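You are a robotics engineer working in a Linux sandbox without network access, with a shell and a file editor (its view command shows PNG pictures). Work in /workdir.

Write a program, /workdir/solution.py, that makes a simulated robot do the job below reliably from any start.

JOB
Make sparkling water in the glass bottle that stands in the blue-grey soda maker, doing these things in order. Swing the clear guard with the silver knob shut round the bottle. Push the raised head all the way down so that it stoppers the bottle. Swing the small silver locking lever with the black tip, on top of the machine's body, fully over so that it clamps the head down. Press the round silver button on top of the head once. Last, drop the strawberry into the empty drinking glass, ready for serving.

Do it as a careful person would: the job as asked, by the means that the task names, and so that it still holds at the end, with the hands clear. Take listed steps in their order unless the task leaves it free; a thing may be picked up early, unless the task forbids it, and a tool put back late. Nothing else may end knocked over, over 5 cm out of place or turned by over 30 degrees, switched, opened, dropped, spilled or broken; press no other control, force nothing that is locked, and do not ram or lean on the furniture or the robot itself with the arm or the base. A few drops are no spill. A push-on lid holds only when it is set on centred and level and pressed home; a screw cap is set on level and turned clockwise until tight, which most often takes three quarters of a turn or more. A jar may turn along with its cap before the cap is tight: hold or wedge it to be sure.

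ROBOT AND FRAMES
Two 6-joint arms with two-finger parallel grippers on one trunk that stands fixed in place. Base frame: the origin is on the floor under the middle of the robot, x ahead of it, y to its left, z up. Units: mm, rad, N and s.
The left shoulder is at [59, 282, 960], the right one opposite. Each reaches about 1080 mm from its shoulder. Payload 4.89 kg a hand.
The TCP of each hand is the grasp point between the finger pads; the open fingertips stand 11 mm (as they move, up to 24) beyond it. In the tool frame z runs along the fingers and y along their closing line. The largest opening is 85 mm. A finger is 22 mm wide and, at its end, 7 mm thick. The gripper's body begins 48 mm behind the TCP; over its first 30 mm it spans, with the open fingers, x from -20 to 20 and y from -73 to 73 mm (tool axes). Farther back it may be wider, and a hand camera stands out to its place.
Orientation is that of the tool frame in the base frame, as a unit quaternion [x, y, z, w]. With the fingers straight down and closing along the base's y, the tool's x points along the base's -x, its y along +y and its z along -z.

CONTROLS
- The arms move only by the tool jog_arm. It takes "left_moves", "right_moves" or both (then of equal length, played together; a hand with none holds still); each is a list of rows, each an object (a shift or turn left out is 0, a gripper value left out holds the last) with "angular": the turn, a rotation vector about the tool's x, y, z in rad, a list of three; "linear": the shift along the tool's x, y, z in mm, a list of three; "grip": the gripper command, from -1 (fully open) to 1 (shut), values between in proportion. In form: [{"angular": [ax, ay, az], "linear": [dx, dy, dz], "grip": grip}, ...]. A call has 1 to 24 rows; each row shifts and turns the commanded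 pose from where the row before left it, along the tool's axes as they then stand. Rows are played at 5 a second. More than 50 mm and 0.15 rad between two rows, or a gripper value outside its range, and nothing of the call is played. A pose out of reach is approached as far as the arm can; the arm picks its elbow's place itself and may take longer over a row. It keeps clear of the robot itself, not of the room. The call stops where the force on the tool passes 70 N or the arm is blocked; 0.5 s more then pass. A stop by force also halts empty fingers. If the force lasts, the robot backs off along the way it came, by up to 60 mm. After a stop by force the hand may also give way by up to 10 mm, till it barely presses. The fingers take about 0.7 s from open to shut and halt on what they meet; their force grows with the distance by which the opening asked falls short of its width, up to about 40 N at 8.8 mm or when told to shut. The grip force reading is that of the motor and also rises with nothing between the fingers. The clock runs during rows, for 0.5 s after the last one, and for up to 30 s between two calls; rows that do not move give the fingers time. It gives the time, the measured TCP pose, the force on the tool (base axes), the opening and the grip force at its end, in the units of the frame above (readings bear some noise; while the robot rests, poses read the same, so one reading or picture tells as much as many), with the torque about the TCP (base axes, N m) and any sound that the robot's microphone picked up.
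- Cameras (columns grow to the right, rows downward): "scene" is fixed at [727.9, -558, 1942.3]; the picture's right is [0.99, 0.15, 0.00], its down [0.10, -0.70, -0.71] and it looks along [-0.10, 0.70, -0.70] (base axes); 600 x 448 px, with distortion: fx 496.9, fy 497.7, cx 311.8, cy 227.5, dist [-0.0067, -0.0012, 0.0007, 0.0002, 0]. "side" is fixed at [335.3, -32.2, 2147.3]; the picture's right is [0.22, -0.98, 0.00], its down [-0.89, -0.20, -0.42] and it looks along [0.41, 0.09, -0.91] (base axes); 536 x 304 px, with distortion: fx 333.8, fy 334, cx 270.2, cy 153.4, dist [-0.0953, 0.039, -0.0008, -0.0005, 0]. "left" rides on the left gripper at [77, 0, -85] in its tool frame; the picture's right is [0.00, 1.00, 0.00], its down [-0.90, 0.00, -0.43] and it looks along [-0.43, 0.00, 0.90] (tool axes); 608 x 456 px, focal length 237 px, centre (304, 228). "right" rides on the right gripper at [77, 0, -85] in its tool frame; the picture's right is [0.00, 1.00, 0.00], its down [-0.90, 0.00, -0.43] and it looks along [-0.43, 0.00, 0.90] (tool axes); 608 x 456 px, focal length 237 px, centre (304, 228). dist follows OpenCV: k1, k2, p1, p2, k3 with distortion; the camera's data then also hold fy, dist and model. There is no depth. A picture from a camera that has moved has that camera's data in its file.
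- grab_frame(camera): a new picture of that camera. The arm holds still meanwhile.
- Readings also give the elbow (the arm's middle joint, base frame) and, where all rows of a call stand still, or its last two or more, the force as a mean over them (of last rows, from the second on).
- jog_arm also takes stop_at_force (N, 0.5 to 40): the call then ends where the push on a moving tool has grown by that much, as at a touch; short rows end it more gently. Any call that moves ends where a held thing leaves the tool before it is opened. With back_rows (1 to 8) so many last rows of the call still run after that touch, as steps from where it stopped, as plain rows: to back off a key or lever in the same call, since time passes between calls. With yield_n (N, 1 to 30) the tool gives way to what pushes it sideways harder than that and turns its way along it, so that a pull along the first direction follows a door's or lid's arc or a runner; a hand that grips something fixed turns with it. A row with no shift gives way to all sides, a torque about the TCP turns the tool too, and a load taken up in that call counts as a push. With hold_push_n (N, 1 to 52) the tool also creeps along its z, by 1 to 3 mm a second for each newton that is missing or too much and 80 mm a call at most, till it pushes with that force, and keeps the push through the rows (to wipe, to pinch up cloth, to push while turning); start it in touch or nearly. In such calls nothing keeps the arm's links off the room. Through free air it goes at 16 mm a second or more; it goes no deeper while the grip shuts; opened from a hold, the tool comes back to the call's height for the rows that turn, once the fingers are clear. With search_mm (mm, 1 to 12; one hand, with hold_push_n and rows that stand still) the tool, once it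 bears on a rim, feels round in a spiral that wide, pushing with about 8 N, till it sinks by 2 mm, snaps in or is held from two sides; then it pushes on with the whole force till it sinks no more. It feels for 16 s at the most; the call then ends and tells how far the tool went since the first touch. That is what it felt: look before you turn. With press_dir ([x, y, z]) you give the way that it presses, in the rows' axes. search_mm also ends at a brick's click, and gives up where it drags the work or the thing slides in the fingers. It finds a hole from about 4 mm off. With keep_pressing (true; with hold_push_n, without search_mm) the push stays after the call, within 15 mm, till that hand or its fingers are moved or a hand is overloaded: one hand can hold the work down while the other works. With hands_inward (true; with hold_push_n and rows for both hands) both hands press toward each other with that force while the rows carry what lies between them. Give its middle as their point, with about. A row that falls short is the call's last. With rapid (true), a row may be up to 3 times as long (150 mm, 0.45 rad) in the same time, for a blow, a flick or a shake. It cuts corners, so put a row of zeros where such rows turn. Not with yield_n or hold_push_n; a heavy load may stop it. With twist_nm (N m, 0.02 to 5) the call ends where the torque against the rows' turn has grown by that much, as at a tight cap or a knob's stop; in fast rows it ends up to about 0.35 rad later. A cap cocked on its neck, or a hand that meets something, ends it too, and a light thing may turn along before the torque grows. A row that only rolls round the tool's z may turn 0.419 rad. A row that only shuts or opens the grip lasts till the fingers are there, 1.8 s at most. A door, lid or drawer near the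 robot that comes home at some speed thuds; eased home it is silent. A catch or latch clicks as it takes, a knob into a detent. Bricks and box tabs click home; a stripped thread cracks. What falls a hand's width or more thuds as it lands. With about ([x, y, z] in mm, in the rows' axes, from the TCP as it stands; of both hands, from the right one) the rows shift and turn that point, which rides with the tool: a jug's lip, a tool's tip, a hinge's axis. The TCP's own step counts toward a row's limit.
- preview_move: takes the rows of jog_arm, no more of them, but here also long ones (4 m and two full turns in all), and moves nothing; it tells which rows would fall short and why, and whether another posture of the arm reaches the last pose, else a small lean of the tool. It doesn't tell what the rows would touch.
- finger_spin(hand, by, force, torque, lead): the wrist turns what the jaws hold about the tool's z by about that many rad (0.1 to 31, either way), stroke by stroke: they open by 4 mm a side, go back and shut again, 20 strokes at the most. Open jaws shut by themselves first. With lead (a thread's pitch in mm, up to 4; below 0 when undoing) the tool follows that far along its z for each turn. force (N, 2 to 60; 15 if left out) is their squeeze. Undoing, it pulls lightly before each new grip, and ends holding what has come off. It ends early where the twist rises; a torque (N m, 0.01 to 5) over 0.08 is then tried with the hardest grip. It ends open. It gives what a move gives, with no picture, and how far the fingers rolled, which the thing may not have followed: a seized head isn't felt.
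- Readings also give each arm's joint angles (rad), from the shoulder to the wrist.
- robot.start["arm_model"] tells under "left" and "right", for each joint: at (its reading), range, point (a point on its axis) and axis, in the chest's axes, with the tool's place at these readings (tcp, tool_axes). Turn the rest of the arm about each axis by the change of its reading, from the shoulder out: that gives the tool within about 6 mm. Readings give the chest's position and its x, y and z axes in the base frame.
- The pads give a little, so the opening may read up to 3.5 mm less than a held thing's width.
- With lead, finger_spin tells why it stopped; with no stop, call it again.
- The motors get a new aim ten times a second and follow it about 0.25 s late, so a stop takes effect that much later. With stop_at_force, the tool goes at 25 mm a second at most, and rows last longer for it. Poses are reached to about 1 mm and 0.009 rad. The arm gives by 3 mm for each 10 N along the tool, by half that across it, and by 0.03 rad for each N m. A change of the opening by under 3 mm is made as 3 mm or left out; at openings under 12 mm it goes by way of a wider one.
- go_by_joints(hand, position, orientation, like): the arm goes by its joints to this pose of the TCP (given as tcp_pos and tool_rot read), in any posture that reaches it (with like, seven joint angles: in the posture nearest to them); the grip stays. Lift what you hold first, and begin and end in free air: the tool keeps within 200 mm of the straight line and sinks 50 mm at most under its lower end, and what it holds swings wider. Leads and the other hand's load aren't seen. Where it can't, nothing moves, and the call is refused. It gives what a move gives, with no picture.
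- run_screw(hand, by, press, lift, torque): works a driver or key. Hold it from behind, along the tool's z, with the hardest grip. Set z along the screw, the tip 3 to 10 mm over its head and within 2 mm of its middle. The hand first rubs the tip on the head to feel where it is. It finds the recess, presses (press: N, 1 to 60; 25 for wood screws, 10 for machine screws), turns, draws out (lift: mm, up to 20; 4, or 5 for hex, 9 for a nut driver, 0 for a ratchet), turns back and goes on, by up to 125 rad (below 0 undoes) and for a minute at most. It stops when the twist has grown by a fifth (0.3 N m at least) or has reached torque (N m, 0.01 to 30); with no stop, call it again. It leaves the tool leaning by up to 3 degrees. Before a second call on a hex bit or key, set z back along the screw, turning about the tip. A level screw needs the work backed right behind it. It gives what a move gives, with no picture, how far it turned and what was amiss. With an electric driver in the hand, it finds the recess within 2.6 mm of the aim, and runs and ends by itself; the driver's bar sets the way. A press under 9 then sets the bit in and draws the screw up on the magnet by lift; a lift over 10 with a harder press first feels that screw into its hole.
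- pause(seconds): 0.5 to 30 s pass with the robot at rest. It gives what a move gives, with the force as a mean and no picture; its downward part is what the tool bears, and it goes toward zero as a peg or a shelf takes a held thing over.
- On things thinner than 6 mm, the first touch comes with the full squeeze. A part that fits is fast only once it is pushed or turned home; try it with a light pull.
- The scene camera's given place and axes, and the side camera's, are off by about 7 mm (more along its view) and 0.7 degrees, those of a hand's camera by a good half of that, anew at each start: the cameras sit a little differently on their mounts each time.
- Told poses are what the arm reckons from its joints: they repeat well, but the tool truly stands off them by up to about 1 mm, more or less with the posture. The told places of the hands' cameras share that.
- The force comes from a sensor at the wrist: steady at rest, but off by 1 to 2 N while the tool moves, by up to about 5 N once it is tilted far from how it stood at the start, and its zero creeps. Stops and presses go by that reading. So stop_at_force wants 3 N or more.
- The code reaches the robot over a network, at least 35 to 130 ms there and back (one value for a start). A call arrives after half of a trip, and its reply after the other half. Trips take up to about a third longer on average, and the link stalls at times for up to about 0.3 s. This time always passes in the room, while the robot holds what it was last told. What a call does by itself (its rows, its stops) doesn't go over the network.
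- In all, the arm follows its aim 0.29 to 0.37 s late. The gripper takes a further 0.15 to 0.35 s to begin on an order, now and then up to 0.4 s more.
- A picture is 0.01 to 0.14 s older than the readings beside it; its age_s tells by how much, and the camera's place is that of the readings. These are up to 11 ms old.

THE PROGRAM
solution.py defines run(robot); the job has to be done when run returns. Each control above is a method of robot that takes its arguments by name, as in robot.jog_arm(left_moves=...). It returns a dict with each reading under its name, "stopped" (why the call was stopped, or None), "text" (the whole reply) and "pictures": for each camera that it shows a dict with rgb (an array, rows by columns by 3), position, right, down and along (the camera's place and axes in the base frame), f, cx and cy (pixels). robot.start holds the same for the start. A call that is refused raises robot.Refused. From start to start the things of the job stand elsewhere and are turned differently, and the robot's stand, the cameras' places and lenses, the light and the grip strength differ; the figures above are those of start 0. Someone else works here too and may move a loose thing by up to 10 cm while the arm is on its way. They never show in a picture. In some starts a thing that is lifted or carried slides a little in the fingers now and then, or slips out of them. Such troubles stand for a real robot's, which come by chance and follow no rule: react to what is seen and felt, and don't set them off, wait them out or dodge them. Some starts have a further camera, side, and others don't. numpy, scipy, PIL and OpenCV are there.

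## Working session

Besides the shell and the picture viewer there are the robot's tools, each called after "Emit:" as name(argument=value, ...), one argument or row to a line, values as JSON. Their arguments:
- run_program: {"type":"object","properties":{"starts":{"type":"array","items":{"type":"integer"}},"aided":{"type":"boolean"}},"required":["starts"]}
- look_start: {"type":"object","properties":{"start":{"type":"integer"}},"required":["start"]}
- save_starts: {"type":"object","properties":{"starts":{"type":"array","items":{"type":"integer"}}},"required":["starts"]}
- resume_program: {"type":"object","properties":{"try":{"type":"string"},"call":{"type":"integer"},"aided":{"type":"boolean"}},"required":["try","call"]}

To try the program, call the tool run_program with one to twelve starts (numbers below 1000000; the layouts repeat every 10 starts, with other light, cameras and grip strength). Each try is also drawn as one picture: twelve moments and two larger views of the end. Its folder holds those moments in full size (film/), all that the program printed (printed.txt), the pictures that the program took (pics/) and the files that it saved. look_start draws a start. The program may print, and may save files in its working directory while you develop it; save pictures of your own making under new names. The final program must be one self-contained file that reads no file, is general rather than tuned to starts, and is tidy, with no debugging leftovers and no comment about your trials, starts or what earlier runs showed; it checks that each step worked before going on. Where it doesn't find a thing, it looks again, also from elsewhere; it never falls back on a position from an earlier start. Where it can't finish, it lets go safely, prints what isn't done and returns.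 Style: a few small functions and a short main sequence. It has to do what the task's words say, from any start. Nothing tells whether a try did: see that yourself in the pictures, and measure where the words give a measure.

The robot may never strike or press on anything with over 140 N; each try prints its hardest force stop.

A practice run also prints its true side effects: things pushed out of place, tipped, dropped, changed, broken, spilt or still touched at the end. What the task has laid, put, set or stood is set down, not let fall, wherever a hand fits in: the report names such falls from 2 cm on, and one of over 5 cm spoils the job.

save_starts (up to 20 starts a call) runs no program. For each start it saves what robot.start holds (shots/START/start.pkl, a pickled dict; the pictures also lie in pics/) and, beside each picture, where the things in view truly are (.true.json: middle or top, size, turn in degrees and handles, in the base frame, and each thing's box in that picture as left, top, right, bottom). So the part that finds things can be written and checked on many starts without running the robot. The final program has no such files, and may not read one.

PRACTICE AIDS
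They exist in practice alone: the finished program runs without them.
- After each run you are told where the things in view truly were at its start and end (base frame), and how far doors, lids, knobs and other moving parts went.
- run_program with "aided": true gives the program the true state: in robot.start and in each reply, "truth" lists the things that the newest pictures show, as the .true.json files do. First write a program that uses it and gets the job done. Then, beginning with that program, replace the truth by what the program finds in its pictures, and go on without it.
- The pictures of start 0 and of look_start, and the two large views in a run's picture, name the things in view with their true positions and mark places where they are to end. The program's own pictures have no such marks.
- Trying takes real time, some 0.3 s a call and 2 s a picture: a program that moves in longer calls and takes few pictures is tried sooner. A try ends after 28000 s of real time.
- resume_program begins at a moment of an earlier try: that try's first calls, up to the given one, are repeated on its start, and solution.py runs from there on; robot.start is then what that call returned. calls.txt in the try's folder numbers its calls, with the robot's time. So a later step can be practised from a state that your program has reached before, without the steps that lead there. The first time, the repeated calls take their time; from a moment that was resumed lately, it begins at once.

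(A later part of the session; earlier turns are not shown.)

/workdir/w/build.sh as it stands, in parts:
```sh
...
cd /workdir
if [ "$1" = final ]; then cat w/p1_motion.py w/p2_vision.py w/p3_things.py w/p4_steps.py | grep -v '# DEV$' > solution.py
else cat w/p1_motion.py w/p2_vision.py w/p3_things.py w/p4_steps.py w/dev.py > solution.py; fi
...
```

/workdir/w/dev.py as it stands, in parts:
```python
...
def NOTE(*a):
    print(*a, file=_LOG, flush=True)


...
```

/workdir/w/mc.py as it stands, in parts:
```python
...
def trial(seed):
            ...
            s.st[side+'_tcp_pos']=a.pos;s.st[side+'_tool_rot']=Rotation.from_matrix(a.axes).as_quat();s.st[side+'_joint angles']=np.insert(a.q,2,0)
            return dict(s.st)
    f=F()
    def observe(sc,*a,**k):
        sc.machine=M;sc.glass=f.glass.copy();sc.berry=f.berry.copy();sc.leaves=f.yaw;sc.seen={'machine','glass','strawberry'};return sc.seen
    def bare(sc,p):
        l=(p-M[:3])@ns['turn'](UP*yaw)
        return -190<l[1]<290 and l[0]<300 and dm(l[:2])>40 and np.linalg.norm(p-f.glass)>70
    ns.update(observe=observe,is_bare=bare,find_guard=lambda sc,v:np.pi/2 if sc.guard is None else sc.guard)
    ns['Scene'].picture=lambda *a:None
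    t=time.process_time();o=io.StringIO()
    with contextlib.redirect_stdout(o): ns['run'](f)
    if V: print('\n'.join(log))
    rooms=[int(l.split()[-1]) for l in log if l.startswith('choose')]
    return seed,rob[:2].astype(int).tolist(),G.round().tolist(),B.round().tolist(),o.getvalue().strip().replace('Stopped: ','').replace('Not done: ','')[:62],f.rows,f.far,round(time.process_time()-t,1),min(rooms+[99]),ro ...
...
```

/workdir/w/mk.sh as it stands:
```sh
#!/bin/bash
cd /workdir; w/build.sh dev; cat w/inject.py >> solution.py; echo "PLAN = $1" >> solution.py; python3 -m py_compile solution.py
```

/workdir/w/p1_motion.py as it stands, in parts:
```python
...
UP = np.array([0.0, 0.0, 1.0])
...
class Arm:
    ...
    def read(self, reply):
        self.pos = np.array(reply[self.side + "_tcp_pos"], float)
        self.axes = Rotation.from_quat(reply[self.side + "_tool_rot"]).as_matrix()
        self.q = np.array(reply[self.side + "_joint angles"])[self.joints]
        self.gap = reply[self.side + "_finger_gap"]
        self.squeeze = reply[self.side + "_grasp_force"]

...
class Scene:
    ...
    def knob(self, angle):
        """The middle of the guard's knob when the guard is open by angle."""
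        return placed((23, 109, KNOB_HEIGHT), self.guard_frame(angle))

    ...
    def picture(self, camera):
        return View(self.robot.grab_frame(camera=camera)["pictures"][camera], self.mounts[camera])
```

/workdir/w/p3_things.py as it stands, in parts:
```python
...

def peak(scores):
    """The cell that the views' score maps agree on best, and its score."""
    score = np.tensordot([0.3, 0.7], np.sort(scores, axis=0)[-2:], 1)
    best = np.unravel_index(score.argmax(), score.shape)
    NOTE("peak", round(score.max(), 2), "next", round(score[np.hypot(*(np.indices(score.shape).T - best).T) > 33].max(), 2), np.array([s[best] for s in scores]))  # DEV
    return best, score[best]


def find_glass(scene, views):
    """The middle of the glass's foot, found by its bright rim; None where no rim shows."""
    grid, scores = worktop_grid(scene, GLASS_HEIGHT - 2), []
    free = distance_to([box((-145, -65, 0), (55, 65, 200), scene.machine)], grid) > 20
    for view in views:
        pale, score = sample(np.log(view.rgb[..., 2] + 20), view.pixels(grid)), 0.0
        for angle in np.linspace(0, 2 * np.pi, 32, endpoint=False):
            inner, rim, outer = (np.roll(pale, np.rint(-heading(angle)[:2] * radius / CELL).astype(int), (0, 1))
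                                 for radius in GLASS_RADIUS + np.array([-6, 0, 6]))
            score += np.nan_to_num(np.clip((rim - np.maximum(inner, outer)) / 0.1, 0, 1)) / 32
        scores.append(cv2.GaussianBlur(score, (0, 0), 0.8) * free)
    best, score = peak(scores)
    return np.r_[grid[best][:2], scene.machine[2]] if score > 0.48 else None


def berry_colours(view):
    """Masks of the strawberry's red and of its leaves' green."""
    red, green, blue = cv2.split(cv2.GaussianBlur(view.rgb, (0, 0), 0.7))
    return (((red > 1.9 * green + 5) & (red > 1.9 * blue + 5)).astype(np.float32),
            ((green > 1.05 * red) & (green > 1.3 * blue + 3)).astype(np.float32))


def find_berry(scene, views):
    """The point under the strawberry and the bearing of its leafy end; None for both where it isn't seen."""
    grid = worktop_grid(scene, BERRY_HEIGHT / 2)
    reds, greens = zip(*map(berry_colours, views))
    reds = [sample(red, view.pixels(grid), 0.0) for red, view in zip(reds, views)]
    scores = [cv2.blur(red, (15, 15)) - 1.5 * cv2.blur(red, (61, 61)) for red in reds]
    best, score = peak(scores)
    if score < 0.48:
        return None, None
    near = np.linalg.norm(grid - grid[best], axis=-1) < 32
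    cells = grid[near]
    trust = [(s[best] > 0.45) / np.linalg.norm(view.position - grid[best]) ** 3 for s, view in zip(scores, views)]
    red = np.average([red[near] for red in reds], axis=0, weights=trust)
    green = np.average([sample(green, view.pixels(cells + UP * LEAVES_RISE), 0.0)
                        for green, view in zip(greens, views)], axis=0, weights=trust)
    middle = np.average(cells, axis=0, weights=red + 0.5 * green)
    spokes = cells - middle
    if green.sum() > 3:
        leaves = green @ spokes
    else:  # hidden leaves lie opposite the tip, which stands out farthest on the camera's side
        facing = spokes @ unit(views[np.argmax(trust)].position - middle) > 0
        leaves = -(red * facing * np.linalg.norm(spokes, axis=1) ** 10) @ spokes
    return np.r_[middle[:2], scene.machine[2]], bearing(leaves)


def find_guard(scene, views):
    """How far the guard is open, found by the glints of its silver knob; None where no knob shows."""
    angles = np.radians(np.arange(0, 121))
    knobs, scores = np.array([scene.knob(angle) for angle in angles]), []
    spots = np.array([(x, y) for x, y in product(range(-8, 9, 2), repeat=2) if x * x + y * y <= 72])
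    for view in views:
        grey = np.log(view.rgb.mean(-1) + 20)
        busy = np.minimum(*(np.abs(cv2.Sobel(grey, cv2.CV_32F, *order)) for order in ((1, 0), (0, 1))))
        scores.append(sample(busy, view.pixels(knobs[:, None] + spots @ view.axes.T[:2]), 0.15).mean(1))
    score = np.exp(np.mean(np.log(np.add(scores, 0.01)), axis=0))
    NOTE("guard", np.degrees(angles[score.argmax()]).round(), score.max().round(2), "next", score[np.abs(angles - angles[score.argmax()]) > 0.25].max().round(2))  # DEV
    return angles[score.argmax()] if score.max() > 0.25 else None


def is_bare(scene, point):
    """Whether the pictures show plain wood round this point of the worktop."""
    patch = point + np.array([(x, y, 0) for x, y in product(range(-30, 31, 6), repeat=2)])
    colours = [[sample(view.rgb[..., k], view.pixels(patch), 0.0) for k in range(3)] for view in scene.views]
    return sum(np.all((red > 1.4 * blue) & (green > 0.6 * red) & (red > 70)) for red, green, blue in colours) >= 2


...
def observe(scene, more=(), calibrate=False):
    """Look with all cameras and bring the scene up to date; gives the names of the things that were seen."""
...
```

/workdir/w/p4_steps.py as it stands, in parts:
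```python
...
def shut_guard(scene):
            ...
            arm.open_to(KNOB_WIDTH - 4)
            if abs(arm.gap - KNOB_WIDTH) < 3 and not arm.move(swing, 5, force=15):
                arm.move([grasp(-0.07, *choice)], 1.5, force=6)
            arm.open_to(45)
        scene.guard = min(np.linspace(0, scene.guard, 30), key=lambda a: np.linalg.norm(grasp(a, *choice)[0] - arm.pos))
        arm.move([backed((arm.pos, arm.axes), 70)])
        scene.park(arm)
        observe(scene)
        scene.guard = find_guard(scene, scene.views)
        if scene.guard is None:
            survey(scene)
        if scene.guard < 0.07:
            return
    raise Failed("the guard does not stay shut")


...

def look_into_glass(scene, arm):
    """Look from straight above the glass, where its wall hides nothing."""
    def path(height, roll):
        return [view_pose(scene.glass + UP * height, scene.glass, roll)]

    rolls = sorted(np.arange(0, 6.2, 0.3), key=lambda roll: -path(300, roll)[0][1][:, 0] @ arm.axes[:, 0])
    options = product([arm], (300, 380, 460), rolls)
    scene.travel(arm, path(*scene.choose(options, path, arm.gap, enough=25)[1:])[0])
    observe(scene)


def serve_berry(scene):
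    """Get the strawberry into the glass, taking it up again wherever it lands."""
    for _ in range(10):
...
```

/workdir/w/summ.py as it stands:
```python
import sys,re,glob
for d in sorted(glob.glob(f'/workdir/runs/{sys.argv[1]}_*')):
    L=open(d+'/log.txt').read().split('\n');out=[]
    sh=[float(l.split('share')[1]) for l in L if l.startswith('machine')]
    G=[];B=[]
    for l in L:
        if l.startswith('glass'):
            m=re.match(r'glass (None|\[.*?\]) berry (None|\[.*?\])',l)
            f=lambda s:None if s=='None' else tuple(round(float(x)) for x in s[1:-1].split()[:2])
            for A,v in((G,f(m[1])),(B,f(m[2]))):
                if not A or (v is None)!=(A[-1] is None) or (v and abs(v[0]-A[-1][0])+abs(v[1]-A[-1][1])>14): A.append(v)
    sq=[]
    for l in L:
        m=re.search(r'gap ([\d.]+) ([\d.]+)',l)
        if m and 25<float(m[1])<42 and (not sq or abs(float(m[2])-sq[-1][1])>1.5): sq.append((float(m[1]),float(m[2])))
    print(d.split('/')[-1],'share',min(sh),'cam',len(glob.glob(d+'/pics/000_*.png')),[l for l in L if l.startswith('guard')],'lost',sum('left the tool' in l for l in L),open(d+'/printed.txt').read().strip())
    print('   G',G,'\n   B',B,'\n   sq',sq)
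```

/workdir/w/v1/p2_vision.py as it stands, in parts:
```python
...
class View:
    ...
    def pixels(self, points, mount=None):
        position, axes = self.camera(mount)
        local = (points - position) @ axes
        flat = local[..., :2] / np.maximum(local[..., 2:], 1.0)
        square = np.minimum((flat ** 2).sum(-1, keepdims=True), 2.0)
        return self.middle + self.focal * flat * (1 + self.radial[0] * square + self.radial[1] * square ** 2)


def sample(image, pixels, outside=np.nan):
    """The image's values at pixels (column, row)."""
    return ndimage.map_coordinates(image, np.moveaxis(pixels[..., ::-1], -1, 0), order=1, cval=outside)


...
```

View /workdir/w/o.png

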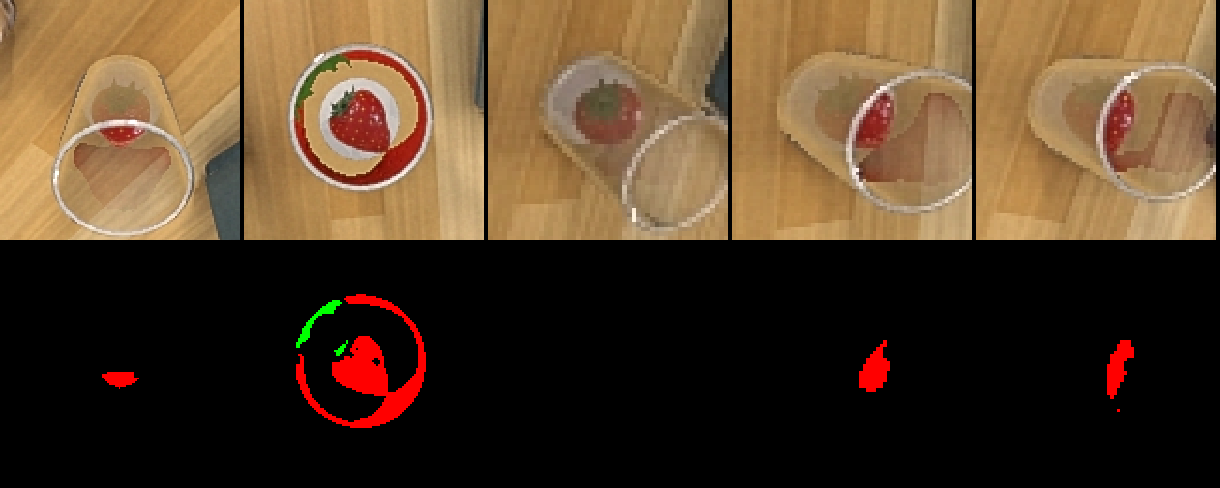

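```bash
cd /workdir && python3 - <<'EOF'
def rep(a,b):
    global s
    assert s.count(a)==1,(s.count(a),a)
    s=s.replace(a,b)
p='w/p3_things.py';s=open(p).read()
rep('''def peak(scores):
    """The cell that the views' score maps agree on best, and its score."""''','''def peak(scores, grid, last):
    """The cell that the views' score maps agree on, or None; less will do where the thing was last seen."""''')
rep('''    return best, score[best]
''','''    familiar = last is not None and np.linalg.norm((grid[best] - last)[:2]) < 15
    return best if score[best] > (0.38 if familiar else 0.48) else None
''')
rep('''    best, score = peak(scores)
    return np.r_[grid[best][:2], scene.machine[2]] if score > 0.48 else None
''','''    best = peak(scores, grid, scene.glass)
    return best and np.r_[grid[best][:2], scene.machine[2]]
''')
rep('''    best, score = peak(scores)
    if score < 0.48:
''','''    best = peak(scores, grid, scene.berry)
    if best is None:
''')
rep('''    cells = grid[near]
    trust = [(s[best] > 0.45) / np.linalg.norm(view.position - grid[best]) ** 3 for s, view in zip(scores, views)]
''','''    cells, clear = grid[near], 0.6 * max(s[best] for s in scores)
    trust = [(s[best] > clear) / np.linalg.norm(view.position - grid[best]) ** 3 for s, view in zip(scores, views)]
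''')
rep('''def find_guard(scene, views):
    """How far the guard is open, found by the glints of its silver knob; None where no knob shows."""
    angles = np.radians(np.arange(0, 121))
    knobs, scores = np.array([scene.knob(angle) for angle in angles]), []
    spots = np.array([(x, y) for x, y in product(range(-8, 9, 2), repeat=2) if x * x + y * y <= 72])
    for view in views:''','''def find_guard(scene):
    """How far the guard is open, found by the glints of its silver knob; None where no knob shows."""
    angles = np.radians(np.arange(0, 121))
    knobs, scores = np.array([scene.knob(angle) for angle in angles]), []
    for view in scene.views:''')
rep("spots @ view.axes.T[:2]","disc(8.5, 2) @ view.axes.T")
rep("find_guard(scene, scene.views)","find_guard(scene)")
rep('''    patch = point + np.array([(x, y, 0) for x, y in product(range(-30, 31, 6), repeat=2)])
''','''    patch = point + disc(36, 6)
''')
rep('''def peak(''','''def disc(radius, step):
    """Points that fill a level circle round the origin."""
    steps = step * np.arange(-int(radius / step), int(radius / step) + 1)
    return np.array([(x, y, 0) for x, y in product(steps, repeat=2) if np.hypot(x, y) <= radius])


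def peak(''')
open(p,'w').write(s)
p='w/p4_steps.py';s=open(p).read()
rep("find_guard(scene, scene.views)","find_guard(scene)")
rep('''def look_into_glass(scene, arm):
    """Look from straight above the glass, where its wall hides nothing."""''','''def glass_holds_berry(scene, arm):
    """Whether red lies on the glass's bottom, seen from straight above, where its wall hides nothing."""''')
rep('''enough=25)[1:])[0])
    observe(scene)
''','''enough=25)[1:])[0])
    observe(scene)
    view = scene.picture(arm.side)
    NOTE("red in glass", sample(berry_colours(view)[0], view.pixels(scene.glass + UP * 24 + disc(24, 2)), 0.0).mean())  # DEV
    return sample(berry_colours(view)[0], view.pixels(scene.glass + UP * 24 + disc(24, 2)), 0.0).mean() > 0.15
''')
rep('''            look_into_glass(scene, arm)
''','''            if glass_holds_berry(scene, arm):
                return
''')
open(p,'w').write(s)
s=open('w/mc.py').read()
s=s.replace("find_guard=lambda sc,v:","find_guard=lambda sc:").replace("ns['Scene'].picture=lambda *a:None","ns['Scene'].picture=lambda *a:type('V',(),dict(pixels=lambda p:p));ns['berry_colours']=lambda v:[0];ns['sample']=lambda *a:np.array([float(np.linalg.norm(f.berry-f.glass)<20)])")
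open('w/mc.py','w').write(s)
EOF
w/build.sh dev; python3 w/mc.py 0 20; w/mk.sh '{7:dict(glass=(110,85)), 3:dict(noside=1), 8:dict(noside=1), 2:dict(berry=(55,103),noside=1), 9:dict(berry=(105,30),noside=1), 0:dict(berry=(205,-10))}'
```

```text
950 solution.py
Counter()
0 of 20 failed; max cpu 4.1 max far 0 rooms<6 1 carry [174. 174. 175.]
950 solution.py
```

Emit:
run_program(
  starts=[27,23,18,22,29,10],
  aided=true,
)

```text
start 27: the program ran to its end; ended at 307 s after 180 calls; force stops 0; side effects: none; picture: runs/023_start27/film.png
truly, at the start (base frame, mm): soda maker guard middle [677.0, 120.0, 1073.0], turned to 90.0 degrees (shut 0.0, open 120.0); soda maker head middle [745.0, -24.0, 1349.0], slid to 153.7 (shut 0.0, open 155.0); soda maker head lock middle [750.0, -124.0, 1231.0], turned to 90.0 degrees (shut 0.0, open 90.0); soda maker button middle [735.0, -14.0, 1377.0], slid to -0.0 (shut 0.0, open 2.0); strawberry middle [556.0, -153.0, 967.0], turned -118.0 degrees; juice glass middle [502.0, -57.0, 997.0], turned -126.0 degrees; cork middle [700.0, -290.0, 972.0], turned 135.0 degrees; soda maker middle [767.0, -46.0, 1186.0], turned -135.0 degrees; carafe middle [742.0, -21.0, 1056.0], turned -135.0 degrees
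truly, at the end (base frame, mm): soda maker guard middle [693.0, -1.0, 1073.0], turned to 0.0 degrees (shut 0.0, open 120.0); soda maker head middle [746.0, -24.0, 1196.0], slid to 0.7 (shut 0.0, open 155.0); soda maker head lock middle [751.0, -88.0, 1231.0], turned to 0.0 degrees (shut 0.0, open 90.0); soda maker button middle [736.0, -14.0, 1224.0], slid to -0.0 (shut 0.0, open 2.0); strawberry middle [534.0, -30.0, 976.0], turned -117.0 degrees; juice glass middle [538.0, -30.0, 997.0], turned -126.0 degrees
truly, parts that move: soda maker guard turns from 0 (shut) to 120 (open) degrees: 90 at the start, 0 to 90.2 on the way, 0 at the end; soda maker head slides from 0 (shut) to 155 (open) mm: 153.7 at the start, -0 to 153.7 on the way, 0.7 at the end; soda maker head lock turns from 0 (shut) to 90 (open) degrees: 90 at the start, -0 to 90 on the way, 0 at the end; soda maker button slides from 0 (shut) to 2 (open) mm: -0 at the start, -0 to 2.1 on the way, -0 at the end

start 23: the program ran to its end; ended at 230 s after 120 calls; force stops 0; side effects: none; picture: runs/023_start23/film.png
truly, at the start (base frame, mm): soda maker guard middle [642.0, 155.0, 1073.0], turned to 90.0 degrees (shut 0.0, open 120.0); soda maker head middle [710.0, 11.0, 1349.0], slid to 153.7 (shut 0.0, open 155.0); soda maker head lock middle [715.0, -88.0, 1231.0], turned to 90.0 degrees (shut 0.0, open 90.0); soda maker button middle [700.0, 21.0, 1377.0], slid to -0.0 (shut 0.0, open 2.0); strawberry middle [598.0, -21.0, 967.0], turned -74.0 degrees; juice glass middle [464.0, -23.0, 997.0], turned -60.0 degrees; cork middle [665.0, -255.0, 972.0], turned 135.0 degrees; carafe middle [707.0, 14.0, 1056.0], turned -135.0 degrees; soda maker middle [732.0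, -11.0, 1186.0], turned -135.0 degrees
truly, at the end (base frame, mm): soda maker guard middle [657.0, 36.0, 1073.0], turned to 0.0 degrees (shut 0.0, open 120.0); soda maker head middle [710.0, 13.0, 1196.0], slid to 0.7 (shut 0.0, open 155.0); soda maker head lock middle [715.0, -52.0, 1231.0], turned to 0.0 degrees (shut 0.0, open 90.0); soda maker button middle [700.0, 23.0, 1224.0], slid to -0.0 (shut 0.0, open 2.0); strawberry middle [467.0, -27.0, 978.0], turned -75.0 degrees; juice glass middle [464.0, -23.0, 997.0], turned -60.0 degrees
truly, parts that move: soda maker guard turns from 0 (shut) to 120 (open) degrees: 90 at the start, -0 to 90 on the way, 0 at the end; soda maker head slides from 0 (shut) to 155 (open) mm: 153.7 at the start, -0 to 153.7 on the way, 0.7 at the end; soda maker head lock turns from 0 (shut) to 90 (open) degrees: 90 at the start, -0 to 90 on the way, 0 at the end; soda maker button slides from 0 (shut) to 2 (open) mm: -0 at the start, -0 to 2.2 on the way, -0 at the end

start 18: the program ran to its end; ended at 196 s after 97 calls; force stops 0; side effects: none; picture: runs/023_start18/film.png
truly, at the start (base frame, mm): soda maker guard middle [677.0, 120.0, 1073.0], turned to 90.0 degrees (shut 0.0, open 120.0); soda maker head middle [745.0, -24.0, 1349.0], slid to 153.7 (shut 0.0, open 155.0); soda maker head lock middle [750.0, -124.0, 1231.0], turned to 90.0 degrees (shut 0.0, open 90.0); soda maker button middle [735.0, -14.0, 1377.0], slid to -0.0 (shut 0.0, open 2.0); strawberry middle [441.0, 37.0, 967.0], turned 123.0 degrees; juice glass middle [748.0, -218.0, 997.0], turned 60.0 degrees; cork middle [700.0, -290.0, 972.0], turned 135.0 degrees; soda maker middle [767.0, -46.0, 1186.0], turned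 -135.0 degrees; carafe middle [742.0, -21.0, 1056.0], turned -135.0 degrees
truly, at the end (base frame, mm): soda maker guard middle [693.0, -1.0, 1073.0], turned to 0.0 degrees (shut 0.0, open 120.0); soda maker head middle [746.0, -24.0, 1196.0], slid to 0.7 (shut 0.0, open 155.0); soda maker head lock middle [750.0, -88.0, 1231.0], turned to 0.0 degrees (shut 0.0, open 90.0); soda maker button middle [736.0, -14.0, 1224.0], slid to -0.0 (shut 0.0, open 2.0); strawberry middle [753.0, -218.0, 976.0], turned 177.0 degrees; juice glass middle [748.0, -218.0, 997.0], turned 60.0 degrees
truly, parts that move: soda maker guard turns from 0 (shut) to 120 (open) degrees: 90 at the start, 0 to 90.1 on the way, 0 at the end; soda maker head slides from 0 (shut) to 155 (open) mm: 153.7 at the start, -0 to 153.7 on the way, 0.7 at the end; soda maker head lock turns from 0 (shut) to 90 (open) degrees: 90 at the start, -0 to 90 on the way, 0 at the end; soda maker button slides from 0 (shut) to 2 (open) mm: -0 at the start, -0 to 2.3 on the way, -0 at the end

start 22: the program ran to its end; ended at 288 s after 153 calls; force stops 0; side effects: none; picture: runs/023_start22/film.png
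truly, at the start (base frame, mm): soda maker guard middle [642.0, 155.0, 1073.0], turned to 90.0 degrees (shut 0.0, open 120.0); soda maker head middle [710.0, 11.0, 1349.0], slid to 153.7 (shut 0.0, open 155.0); soda maker head lock middle [715.0, -88.0, 1231.0], turned to 90.0 degrees (shut 0.0, open 90.0); soda maker button middle [700.0, 21.0, 1377.0], slid to -0.0 (shut 0.0, open 2.0); strawberry middle [436.0, -3.0, 967.0], turned -173.0 degrees; juice glass middle [611.0, -92.0, 997.0], turned 65.0 degrees; cork middle [665.0, -255.0, 972.0], turned 135.0 degrees; carafe middle [707.0, 14.0, 1056.0], turned -135.0 degrees; soda maker middle [732.0, -11.0, 1186.0], turned -135.0 degrees
truly, at the end (base frame, mm): soda maker guard middle [657.0, 35.0, 1073.0], turned to 0.0 degrees (shut 0.0, open 120.0); soda maker head middle [710.0, 12.0, 1196.0], slid to 0.7 (shut 0.0, open 155.0); soda maker head lock middle [715.0, -52.0, 1231.0], turned to 0.0 degrees (shut 0.0, open 90.0); soda maker button middle [700.0, 22.0, 1224.0], slid to -0.0 (shut 0.0, open 2.0); strawberry middle [616.0, -86.0, 976.0], turned 178.0 degrees; juice glass middle [611.0, -92.0, 997.0], turned 65.0 degrees
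truly, parts that move: soda maker guard turns from 0 (shut) to 120 (open) degrees: 90 at the start, -0 to 90.1 on the way, 0 at the end; soda maker head slides from 0 (shut) to 155 (open) mm: 153.7 at the start, -0 to 153.7 on the way, 0.7 at the end; soda maker head lock turns from 0 (shut) to 90 (open) degrees: 90 at the start, -0 to 90 on the way, 0 at the end; soda maker button slides from 0 (shut) to 2 (open) mm: -0 at the start, -0 to 2.3 on the way, -0 at the end

start 29: the program ran to its end; ended at 293 s after 161 calls; force stops 0; side effects: none; picture: runs/023_start29/film.png
truly, at the start (base frame, mm): soda maker guard middle [677.0, 120.0, 1073.0], turned to 90.0 degrees (shut 0.0, open 120.0); soda maker head middle [745.0, -24.0, 1349.0], slid to 153.7 (shut 0.0, open 155.0); soda maker head lock middle [750.0, -124.0, 1231.0], turned to 90.0 degrees (shut 0.0, open 90.0); soda maker button middle [735.0, -14.0, 1377.0], slid to -0.0 (shut 0.0, open 2.0); strawberry middle [570.0, 28.0, 967.0], turned -80.0 degrees; juice glass middle [614.0, -179.0, 997.0], turned -146.0 degrees; cork middle [700.0, -290.0, 972.0], turned 135.0 degrees; soda maker middle [767.0, -46.0, 1186.0], turned -135.0 degrees; carafe middle [742.0, -21.0, 1056.0], turned -135.0 degrees
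truly, at the end (base frame, mm): soda maker guard middle [693.0, -1.0, 1073.0], turned to 0.0 degrees (shut 0.0, open 120.0); soda maker head middle [746.0, -24.0, 1196.0], slid to 0.7 (shut 0.0, open 155.0); soda maker head lock middle [751.0, -88.0, 1231.0], turned to 0.0 degrees (shut 0.0, open 90.0); soda maker button middle [736.0, -14.0, 1224.0], slid to -0.0 (shut 0.0, open 2.0); strawberry middle [614.0, -183.0, 976.0], turned -5.0 degrees; juice glass middle [615.0, -179.0, 997.0], turned -146.0 degrees
truly, parts that move: soda maker guard turns from 0 (shut) to 120 (open) degrees: 90 at the start, -0 to 90.1 on the way, 0 at the end; soda maker head slides from 0 (shut) to 155 (open) mm: 153.7 at the start, -0 to 153.7 on the way, 0.7 at the end; soda maker head lock turns from 0 (shut) to 90 (open) degrees: 90 at the start, -0 to 90 on the way, 0 at the end; soda maker button slides from 0 (shut) to 2 (open) mm: -0 at the start, -0 to 2.2 on the way, -0 at the end

start 10: the program ran to its end; ended at 299 s after 180 calls; force stops 0; side effects: none; picture: runs/023_start10/film.png
truly, at the start (base frame, mm): soda maker guard middle [713.0, 155.0, 1073.0], turned to 90.0 degrees (shut 0.0, open 120.0); soda maker head middle [781.0, 11.0, 1349.0], slid to 153.7 (shut 0.0, open 155.0); soda maker head lock middle [786.0, -88.0, 1231.0], turned to 90.0 degrees (shut 0.0, open 90.0); soda maker button middle [771.0, 21.0, 1377.0], slid to -0.0 (shut 0.0, open 2.0); strawberry middle [559.0, 24.0, 967.0], turned 152.0 degrees; juice glass middle [696.0, -120.0, 997.0], turned 71.0 degrees; cork middle [735.0, -255.0, 972.0], turned 135.0 degrees; carafe middle [778.0, 14.0, 1056.0], turned -135.0 degrees; soda maker middle [803.0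, -11.0, 1186.0], turned -135.0 degrees; paper towel roll middle [469.0, 218.0, 789.0], turned 142.0 degrees
truly, at the end (base frame, mm): soda maker guard middle [729.0, 33.0, 1073.0], turned to 0.0 degrees (shut 0.0, open 120.0); soda maker head middle [782.0, 10.0, 1196.0], slid to 0.7 (shut 0.0, open 155.0); soda maker head lock middle [787.0, -54.0, 1231.0], turned to 0.0 degrees (shut 0.0, open 90.0); soda maker button middle [772.0, 20.0, 1224.0], slid to -0.0 (shut 0.0, open 2.0); strawberry middle [687.0, -111.0, 979.0], turned -63.0 degrees; juice glass middle [696.0, -119.0, 997.0], turned 71.0 degrees
truly, parts that move: soda maker guard turns from 0 (shut) to 120 (open) degrees: 90 at the start, -0 to 90.4 on the way, 0 at the end; soda maker head slides from 0 (shut) to 155 (open) mm: 153.7 at the start, -0 to 153.7 on the way, 0.7 at the end; soda maker head lock turns from 0 (shut) to 90 (open) degrees: 90 at the start, -0 to 90 on the way, 0 at the end; soda maker button slides from 0 (shut) to 2 (open) mm: -0 at the start, -0 to 2.3 on the way, -0 at the end
```

```bash
cd /workdir && python3 w/summ.py 023; grep -h "red in glass" runs/023*/log.txt | tr '\n' ' '; for s in 27 29 10; do echo; echo $s; awk '/prepared/{f=1} /push the head/{f=0} f' runs/023_start$s/log.txt | grep "choose\|stopped\|^glass" | cut -c1-150; done
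```

```text
023_start10 share 0.5 cam 4 ['guard 90.0 0.48 next 0.13', 'guard 91.0 0.46 next 0.13', 'guard 0.0 0.63 next 0.14'] lost 0 
   G [(696, -121)] 
   B [(554, 21), (642, 167), (610, 223), (705, 5), (715, -67), None, (680, -109)] 
   sq [(31.5, 9.8), (32.9, 1.0), (30.8, 10.8)]
023_start18 share 0.43 cam 4 ['guard 90.0 0.51 next 0.14', 'guard 0.0 0.63 next 0.17'] lost 0 
   G [(776, -206), (748, -218)] 
   B [(443, 44), None] 
   sq [(32.0, 6.1)]
023_start22 share 0.4 cam 4 ['guard 91.0 0.48 next 0.15', 'guard 91.0 0.48 next 0.15', 'guard 0.0 0.68 next 0.21'] lost 0 
   G [(610, -91)] 
   B [(434, 1), (590, -15), (535, 9), (621, 0), (629, -57), (618, -78)] 
   sq [(31.5, 7.1), (31.5, 5.5), (31.5, 7.1)]
023_start23 share 0.41 cam 4 ['guard 91.0 0.58 next 0.18', 'guard 0.0 0.59 next 0.23'] lost 0 
   G [(466, -20)] 
   B [(597, -28), (603, -107), None, (484, -112), (467, -35)] 
   sq [(31.6, 6.4)]
023_start27 share 0.43 cam 4 ['guard 90.0 0.48 next 0.17', 'guard 90.0 0.47 next 0.17', 'guard 0.0 0.41 next 0.22'] lost 0 
   G [(505, -62), (541, -28), (582, -10), (540, -30)] 
   B [(554, -162), (648, -234), None, (536, -27)] 
   sq [(32.0, 6.3)]
023_start29 share 0.37 cam 4 ['guard 91.0 0.46 next 0.15', 'guard 91.0 0.48 next 0.16', 'guard 0.0 0.55 next 0.18'] lost 0 
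   G [(607, -174)] 
   B [(562, 30), (641, 37), (538, -15), None, (620, -185)] 
   sq [(31.2, 9.1)]
red in glass 0.37031347 red in glass 0.41905126 red in glass 0.4119649 red in glass 0.45489162 red in glass 0.4269372 red in glass 0.41964749 
27
glass [583.  -16.  954.2] berry [ 553.4  -159.63  954.2 ] -116
choose left [2.87 1.5 ] room 100
choose left [ 2.12 -1.5 ] room 87
choose right [-2.92 -1.5 ] room 106
choose right [-2.17  1.5 ] room 125
glass [580.   -10.   952.17] berry [ 555.22 -153.5   952.17] -113
choose left [3.14 0.25] room 32
glass [581.5  -10.   952.17] berry [ 554.62 -154.71  952.17] -117
  t 147.3 l [ 539.9  -30.8 1041.9] F [0.8, -0.3, -0.1] gap 64.4 18.2 stopped in row 7 (left hand): the force on the tool changed by as much as was ask
glass [539.5  -29.5  952.17] berry [ 553.9  -154.24  952.17] -113
choose left [0.  0.6 0. ] room 30
glass [538.   -31.   952.17] berry [ 556.57 -153.2   952.17] -120
  t 187.3 l [ 645.5   14.6 1086. ] F [-2.2, 0.1, 0.1] gap 21.6 17.4 heard: click stopped in row 7 (left hand): the force on the tool changed by as muc
glass [538.   -29.5  952.17] berry [ 554.13 -155.27  952.17] -116

29
glass [ 607.  -173.5  957.4] berry [633.4   42.82 957.4 ] -28
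choose left [2.88 1.5 ] room 113
choose left [ 2.13 -1.5 ] room 98
choose right [-2.9 -1.5] room 109
choose right [-2.15  1.5 ] room 124
glass [ 613.   -179.5   952.83] berry [639.6   37.57 952.83] -20
choose left [3.06 0.7 ] room 9
glass [ 614.5  -178.    952.83] berry [642.4   35.6  952.83] -9
choose left [0] room 42
  t 133.5 l [527.8 -12.2 982.3] F [2.2, 1.9, 0.3] gap 31.2 9.8 stopped in row 7 (left hand): the force on the tool changed by as much as was asked; th
glass [ 613.   -178.    952.83] berry [538.39 -15.3  952.83] -11
choose left [0.  0.6 0. ] room 30
glass [ 613.   -178.    952.83] berry [535.98 -14.04 952.83] 26
  t 171.2 l [ 644.8   15.9 1087.6] F [-1.6, 0.9, 0.4] gap 21.6 18.3 heard: click stopped in row 6 (left hand): the force on the tool changed by as muc
glass [ 613.   -178.    952.83] berry [535.91 -11.76 952.83] 61

10
glass [ 695.5  -119.5   951.41] berry [638.61 165.55 951.41] 113
choose left [2.94 1.5 ] room 116
choose left [ 2.19 -1.5 ] room 98
choose right [-2.89 -1.5 ] room 109
choose right [-2.14  1.5 ] room 124
glass [ 695.5  -119.5   951.56] berry [641.43 169.22 951.56] 150
choose left [2.62 0.7 ] room 9
glass [ 697.   -118.    951.56] berry [641.75 167.77 951.56] 93
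choose left [2.4 0.7] room 10
glass [ 697.   -118.    951.56] berry [641.39 167.96 951.56] 85
choose left [0] room 43
  t 138.9 l [599.1 230.4 980.8] F [-0.1, 0.0, 0.8] gap 30.8 11.1 stopped in row 6 (left hand): the force on the tool changed by as much as was asked; 
glass [ 697.   -118.    951.56] berry [609.65 222.59 951.56] 93
choose left [0.  0.4 0. ] room 14
glass [ 697.   -118.    951.56] berry [611.96 226.65 951.56] 165
  t 172.4 l [ 682.2   47.1 1086.7] F [-2.6, -1.0, 0.1] gap 21.7 17.5 heard: click stopped in row 6 (left hand): the force on the tool changed by as mu
glass [ 697.   -118.    951.56] berry [608.64 224.43 951.56] 148
```

```bash
cd /workdir && for k in '^button' '^lever' '^lift'; do grep -h "$k" runs/02[0-3]*/log.txt | awk '{o="";for(i=2;i<=NF;i++){o=o" "(($i+0==$i)?sprintf("%.1f",$i):substr($i,1,1))};printf "%s |",o}'; echo; done; for d in runs/020*; do awk '/=====/{printf "%s%s:", (n++?" ":""), $2} /heard/{match($0,/heard: [a-z, ]*/); printf "[%s]", substr($0,RSTART+7,5)}' $d/log.txt; echo; done | sort | uniq -c
```

```text
 T 2.3 T | T 2.4 T | T 2.2 T | T 3.0 T | T 2.1 T | T 3.1 T | T 1.5 T | T 1.7 T | T 1.6 T | T 3.2 T | T 3.0 T | T 2.0 T | T 2.1 T | T 3.6 T | T 1.4 T | T 2.5 T | T 1.0 T | T 2.9 T | T 3.2 T | T 1.1 T | T 3.0 T |
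 T -1.4 | T -0.8 | T -1.0 | T -1.9 | T -0.7 | T -1.8 | T -0.5 | T 0.5 | T -0.5 | T -2.5 | T -0.7 | T -1.1 | T -1.2 | T -2.8 | T -0.8 | T -0.6 | T -0.3 | T -2.2 | T -1.3 | T -0.1 | T -1.7 |
 0.3 | -0.6 | 0.3 | -0.5 | 0.6 | -0.3 | 0.6 | 0.8 | 0.2 | -0.1 | T -0.5 | T 0.2 | T 0.2 | T -1.1 | T 0.6 | T -0.5 | T 0.6 | T -0.1 | T 0.6 | T 0.1 | T 0.1 |
     10 find: shut:[click] push: swing: press:[click] drop:
```

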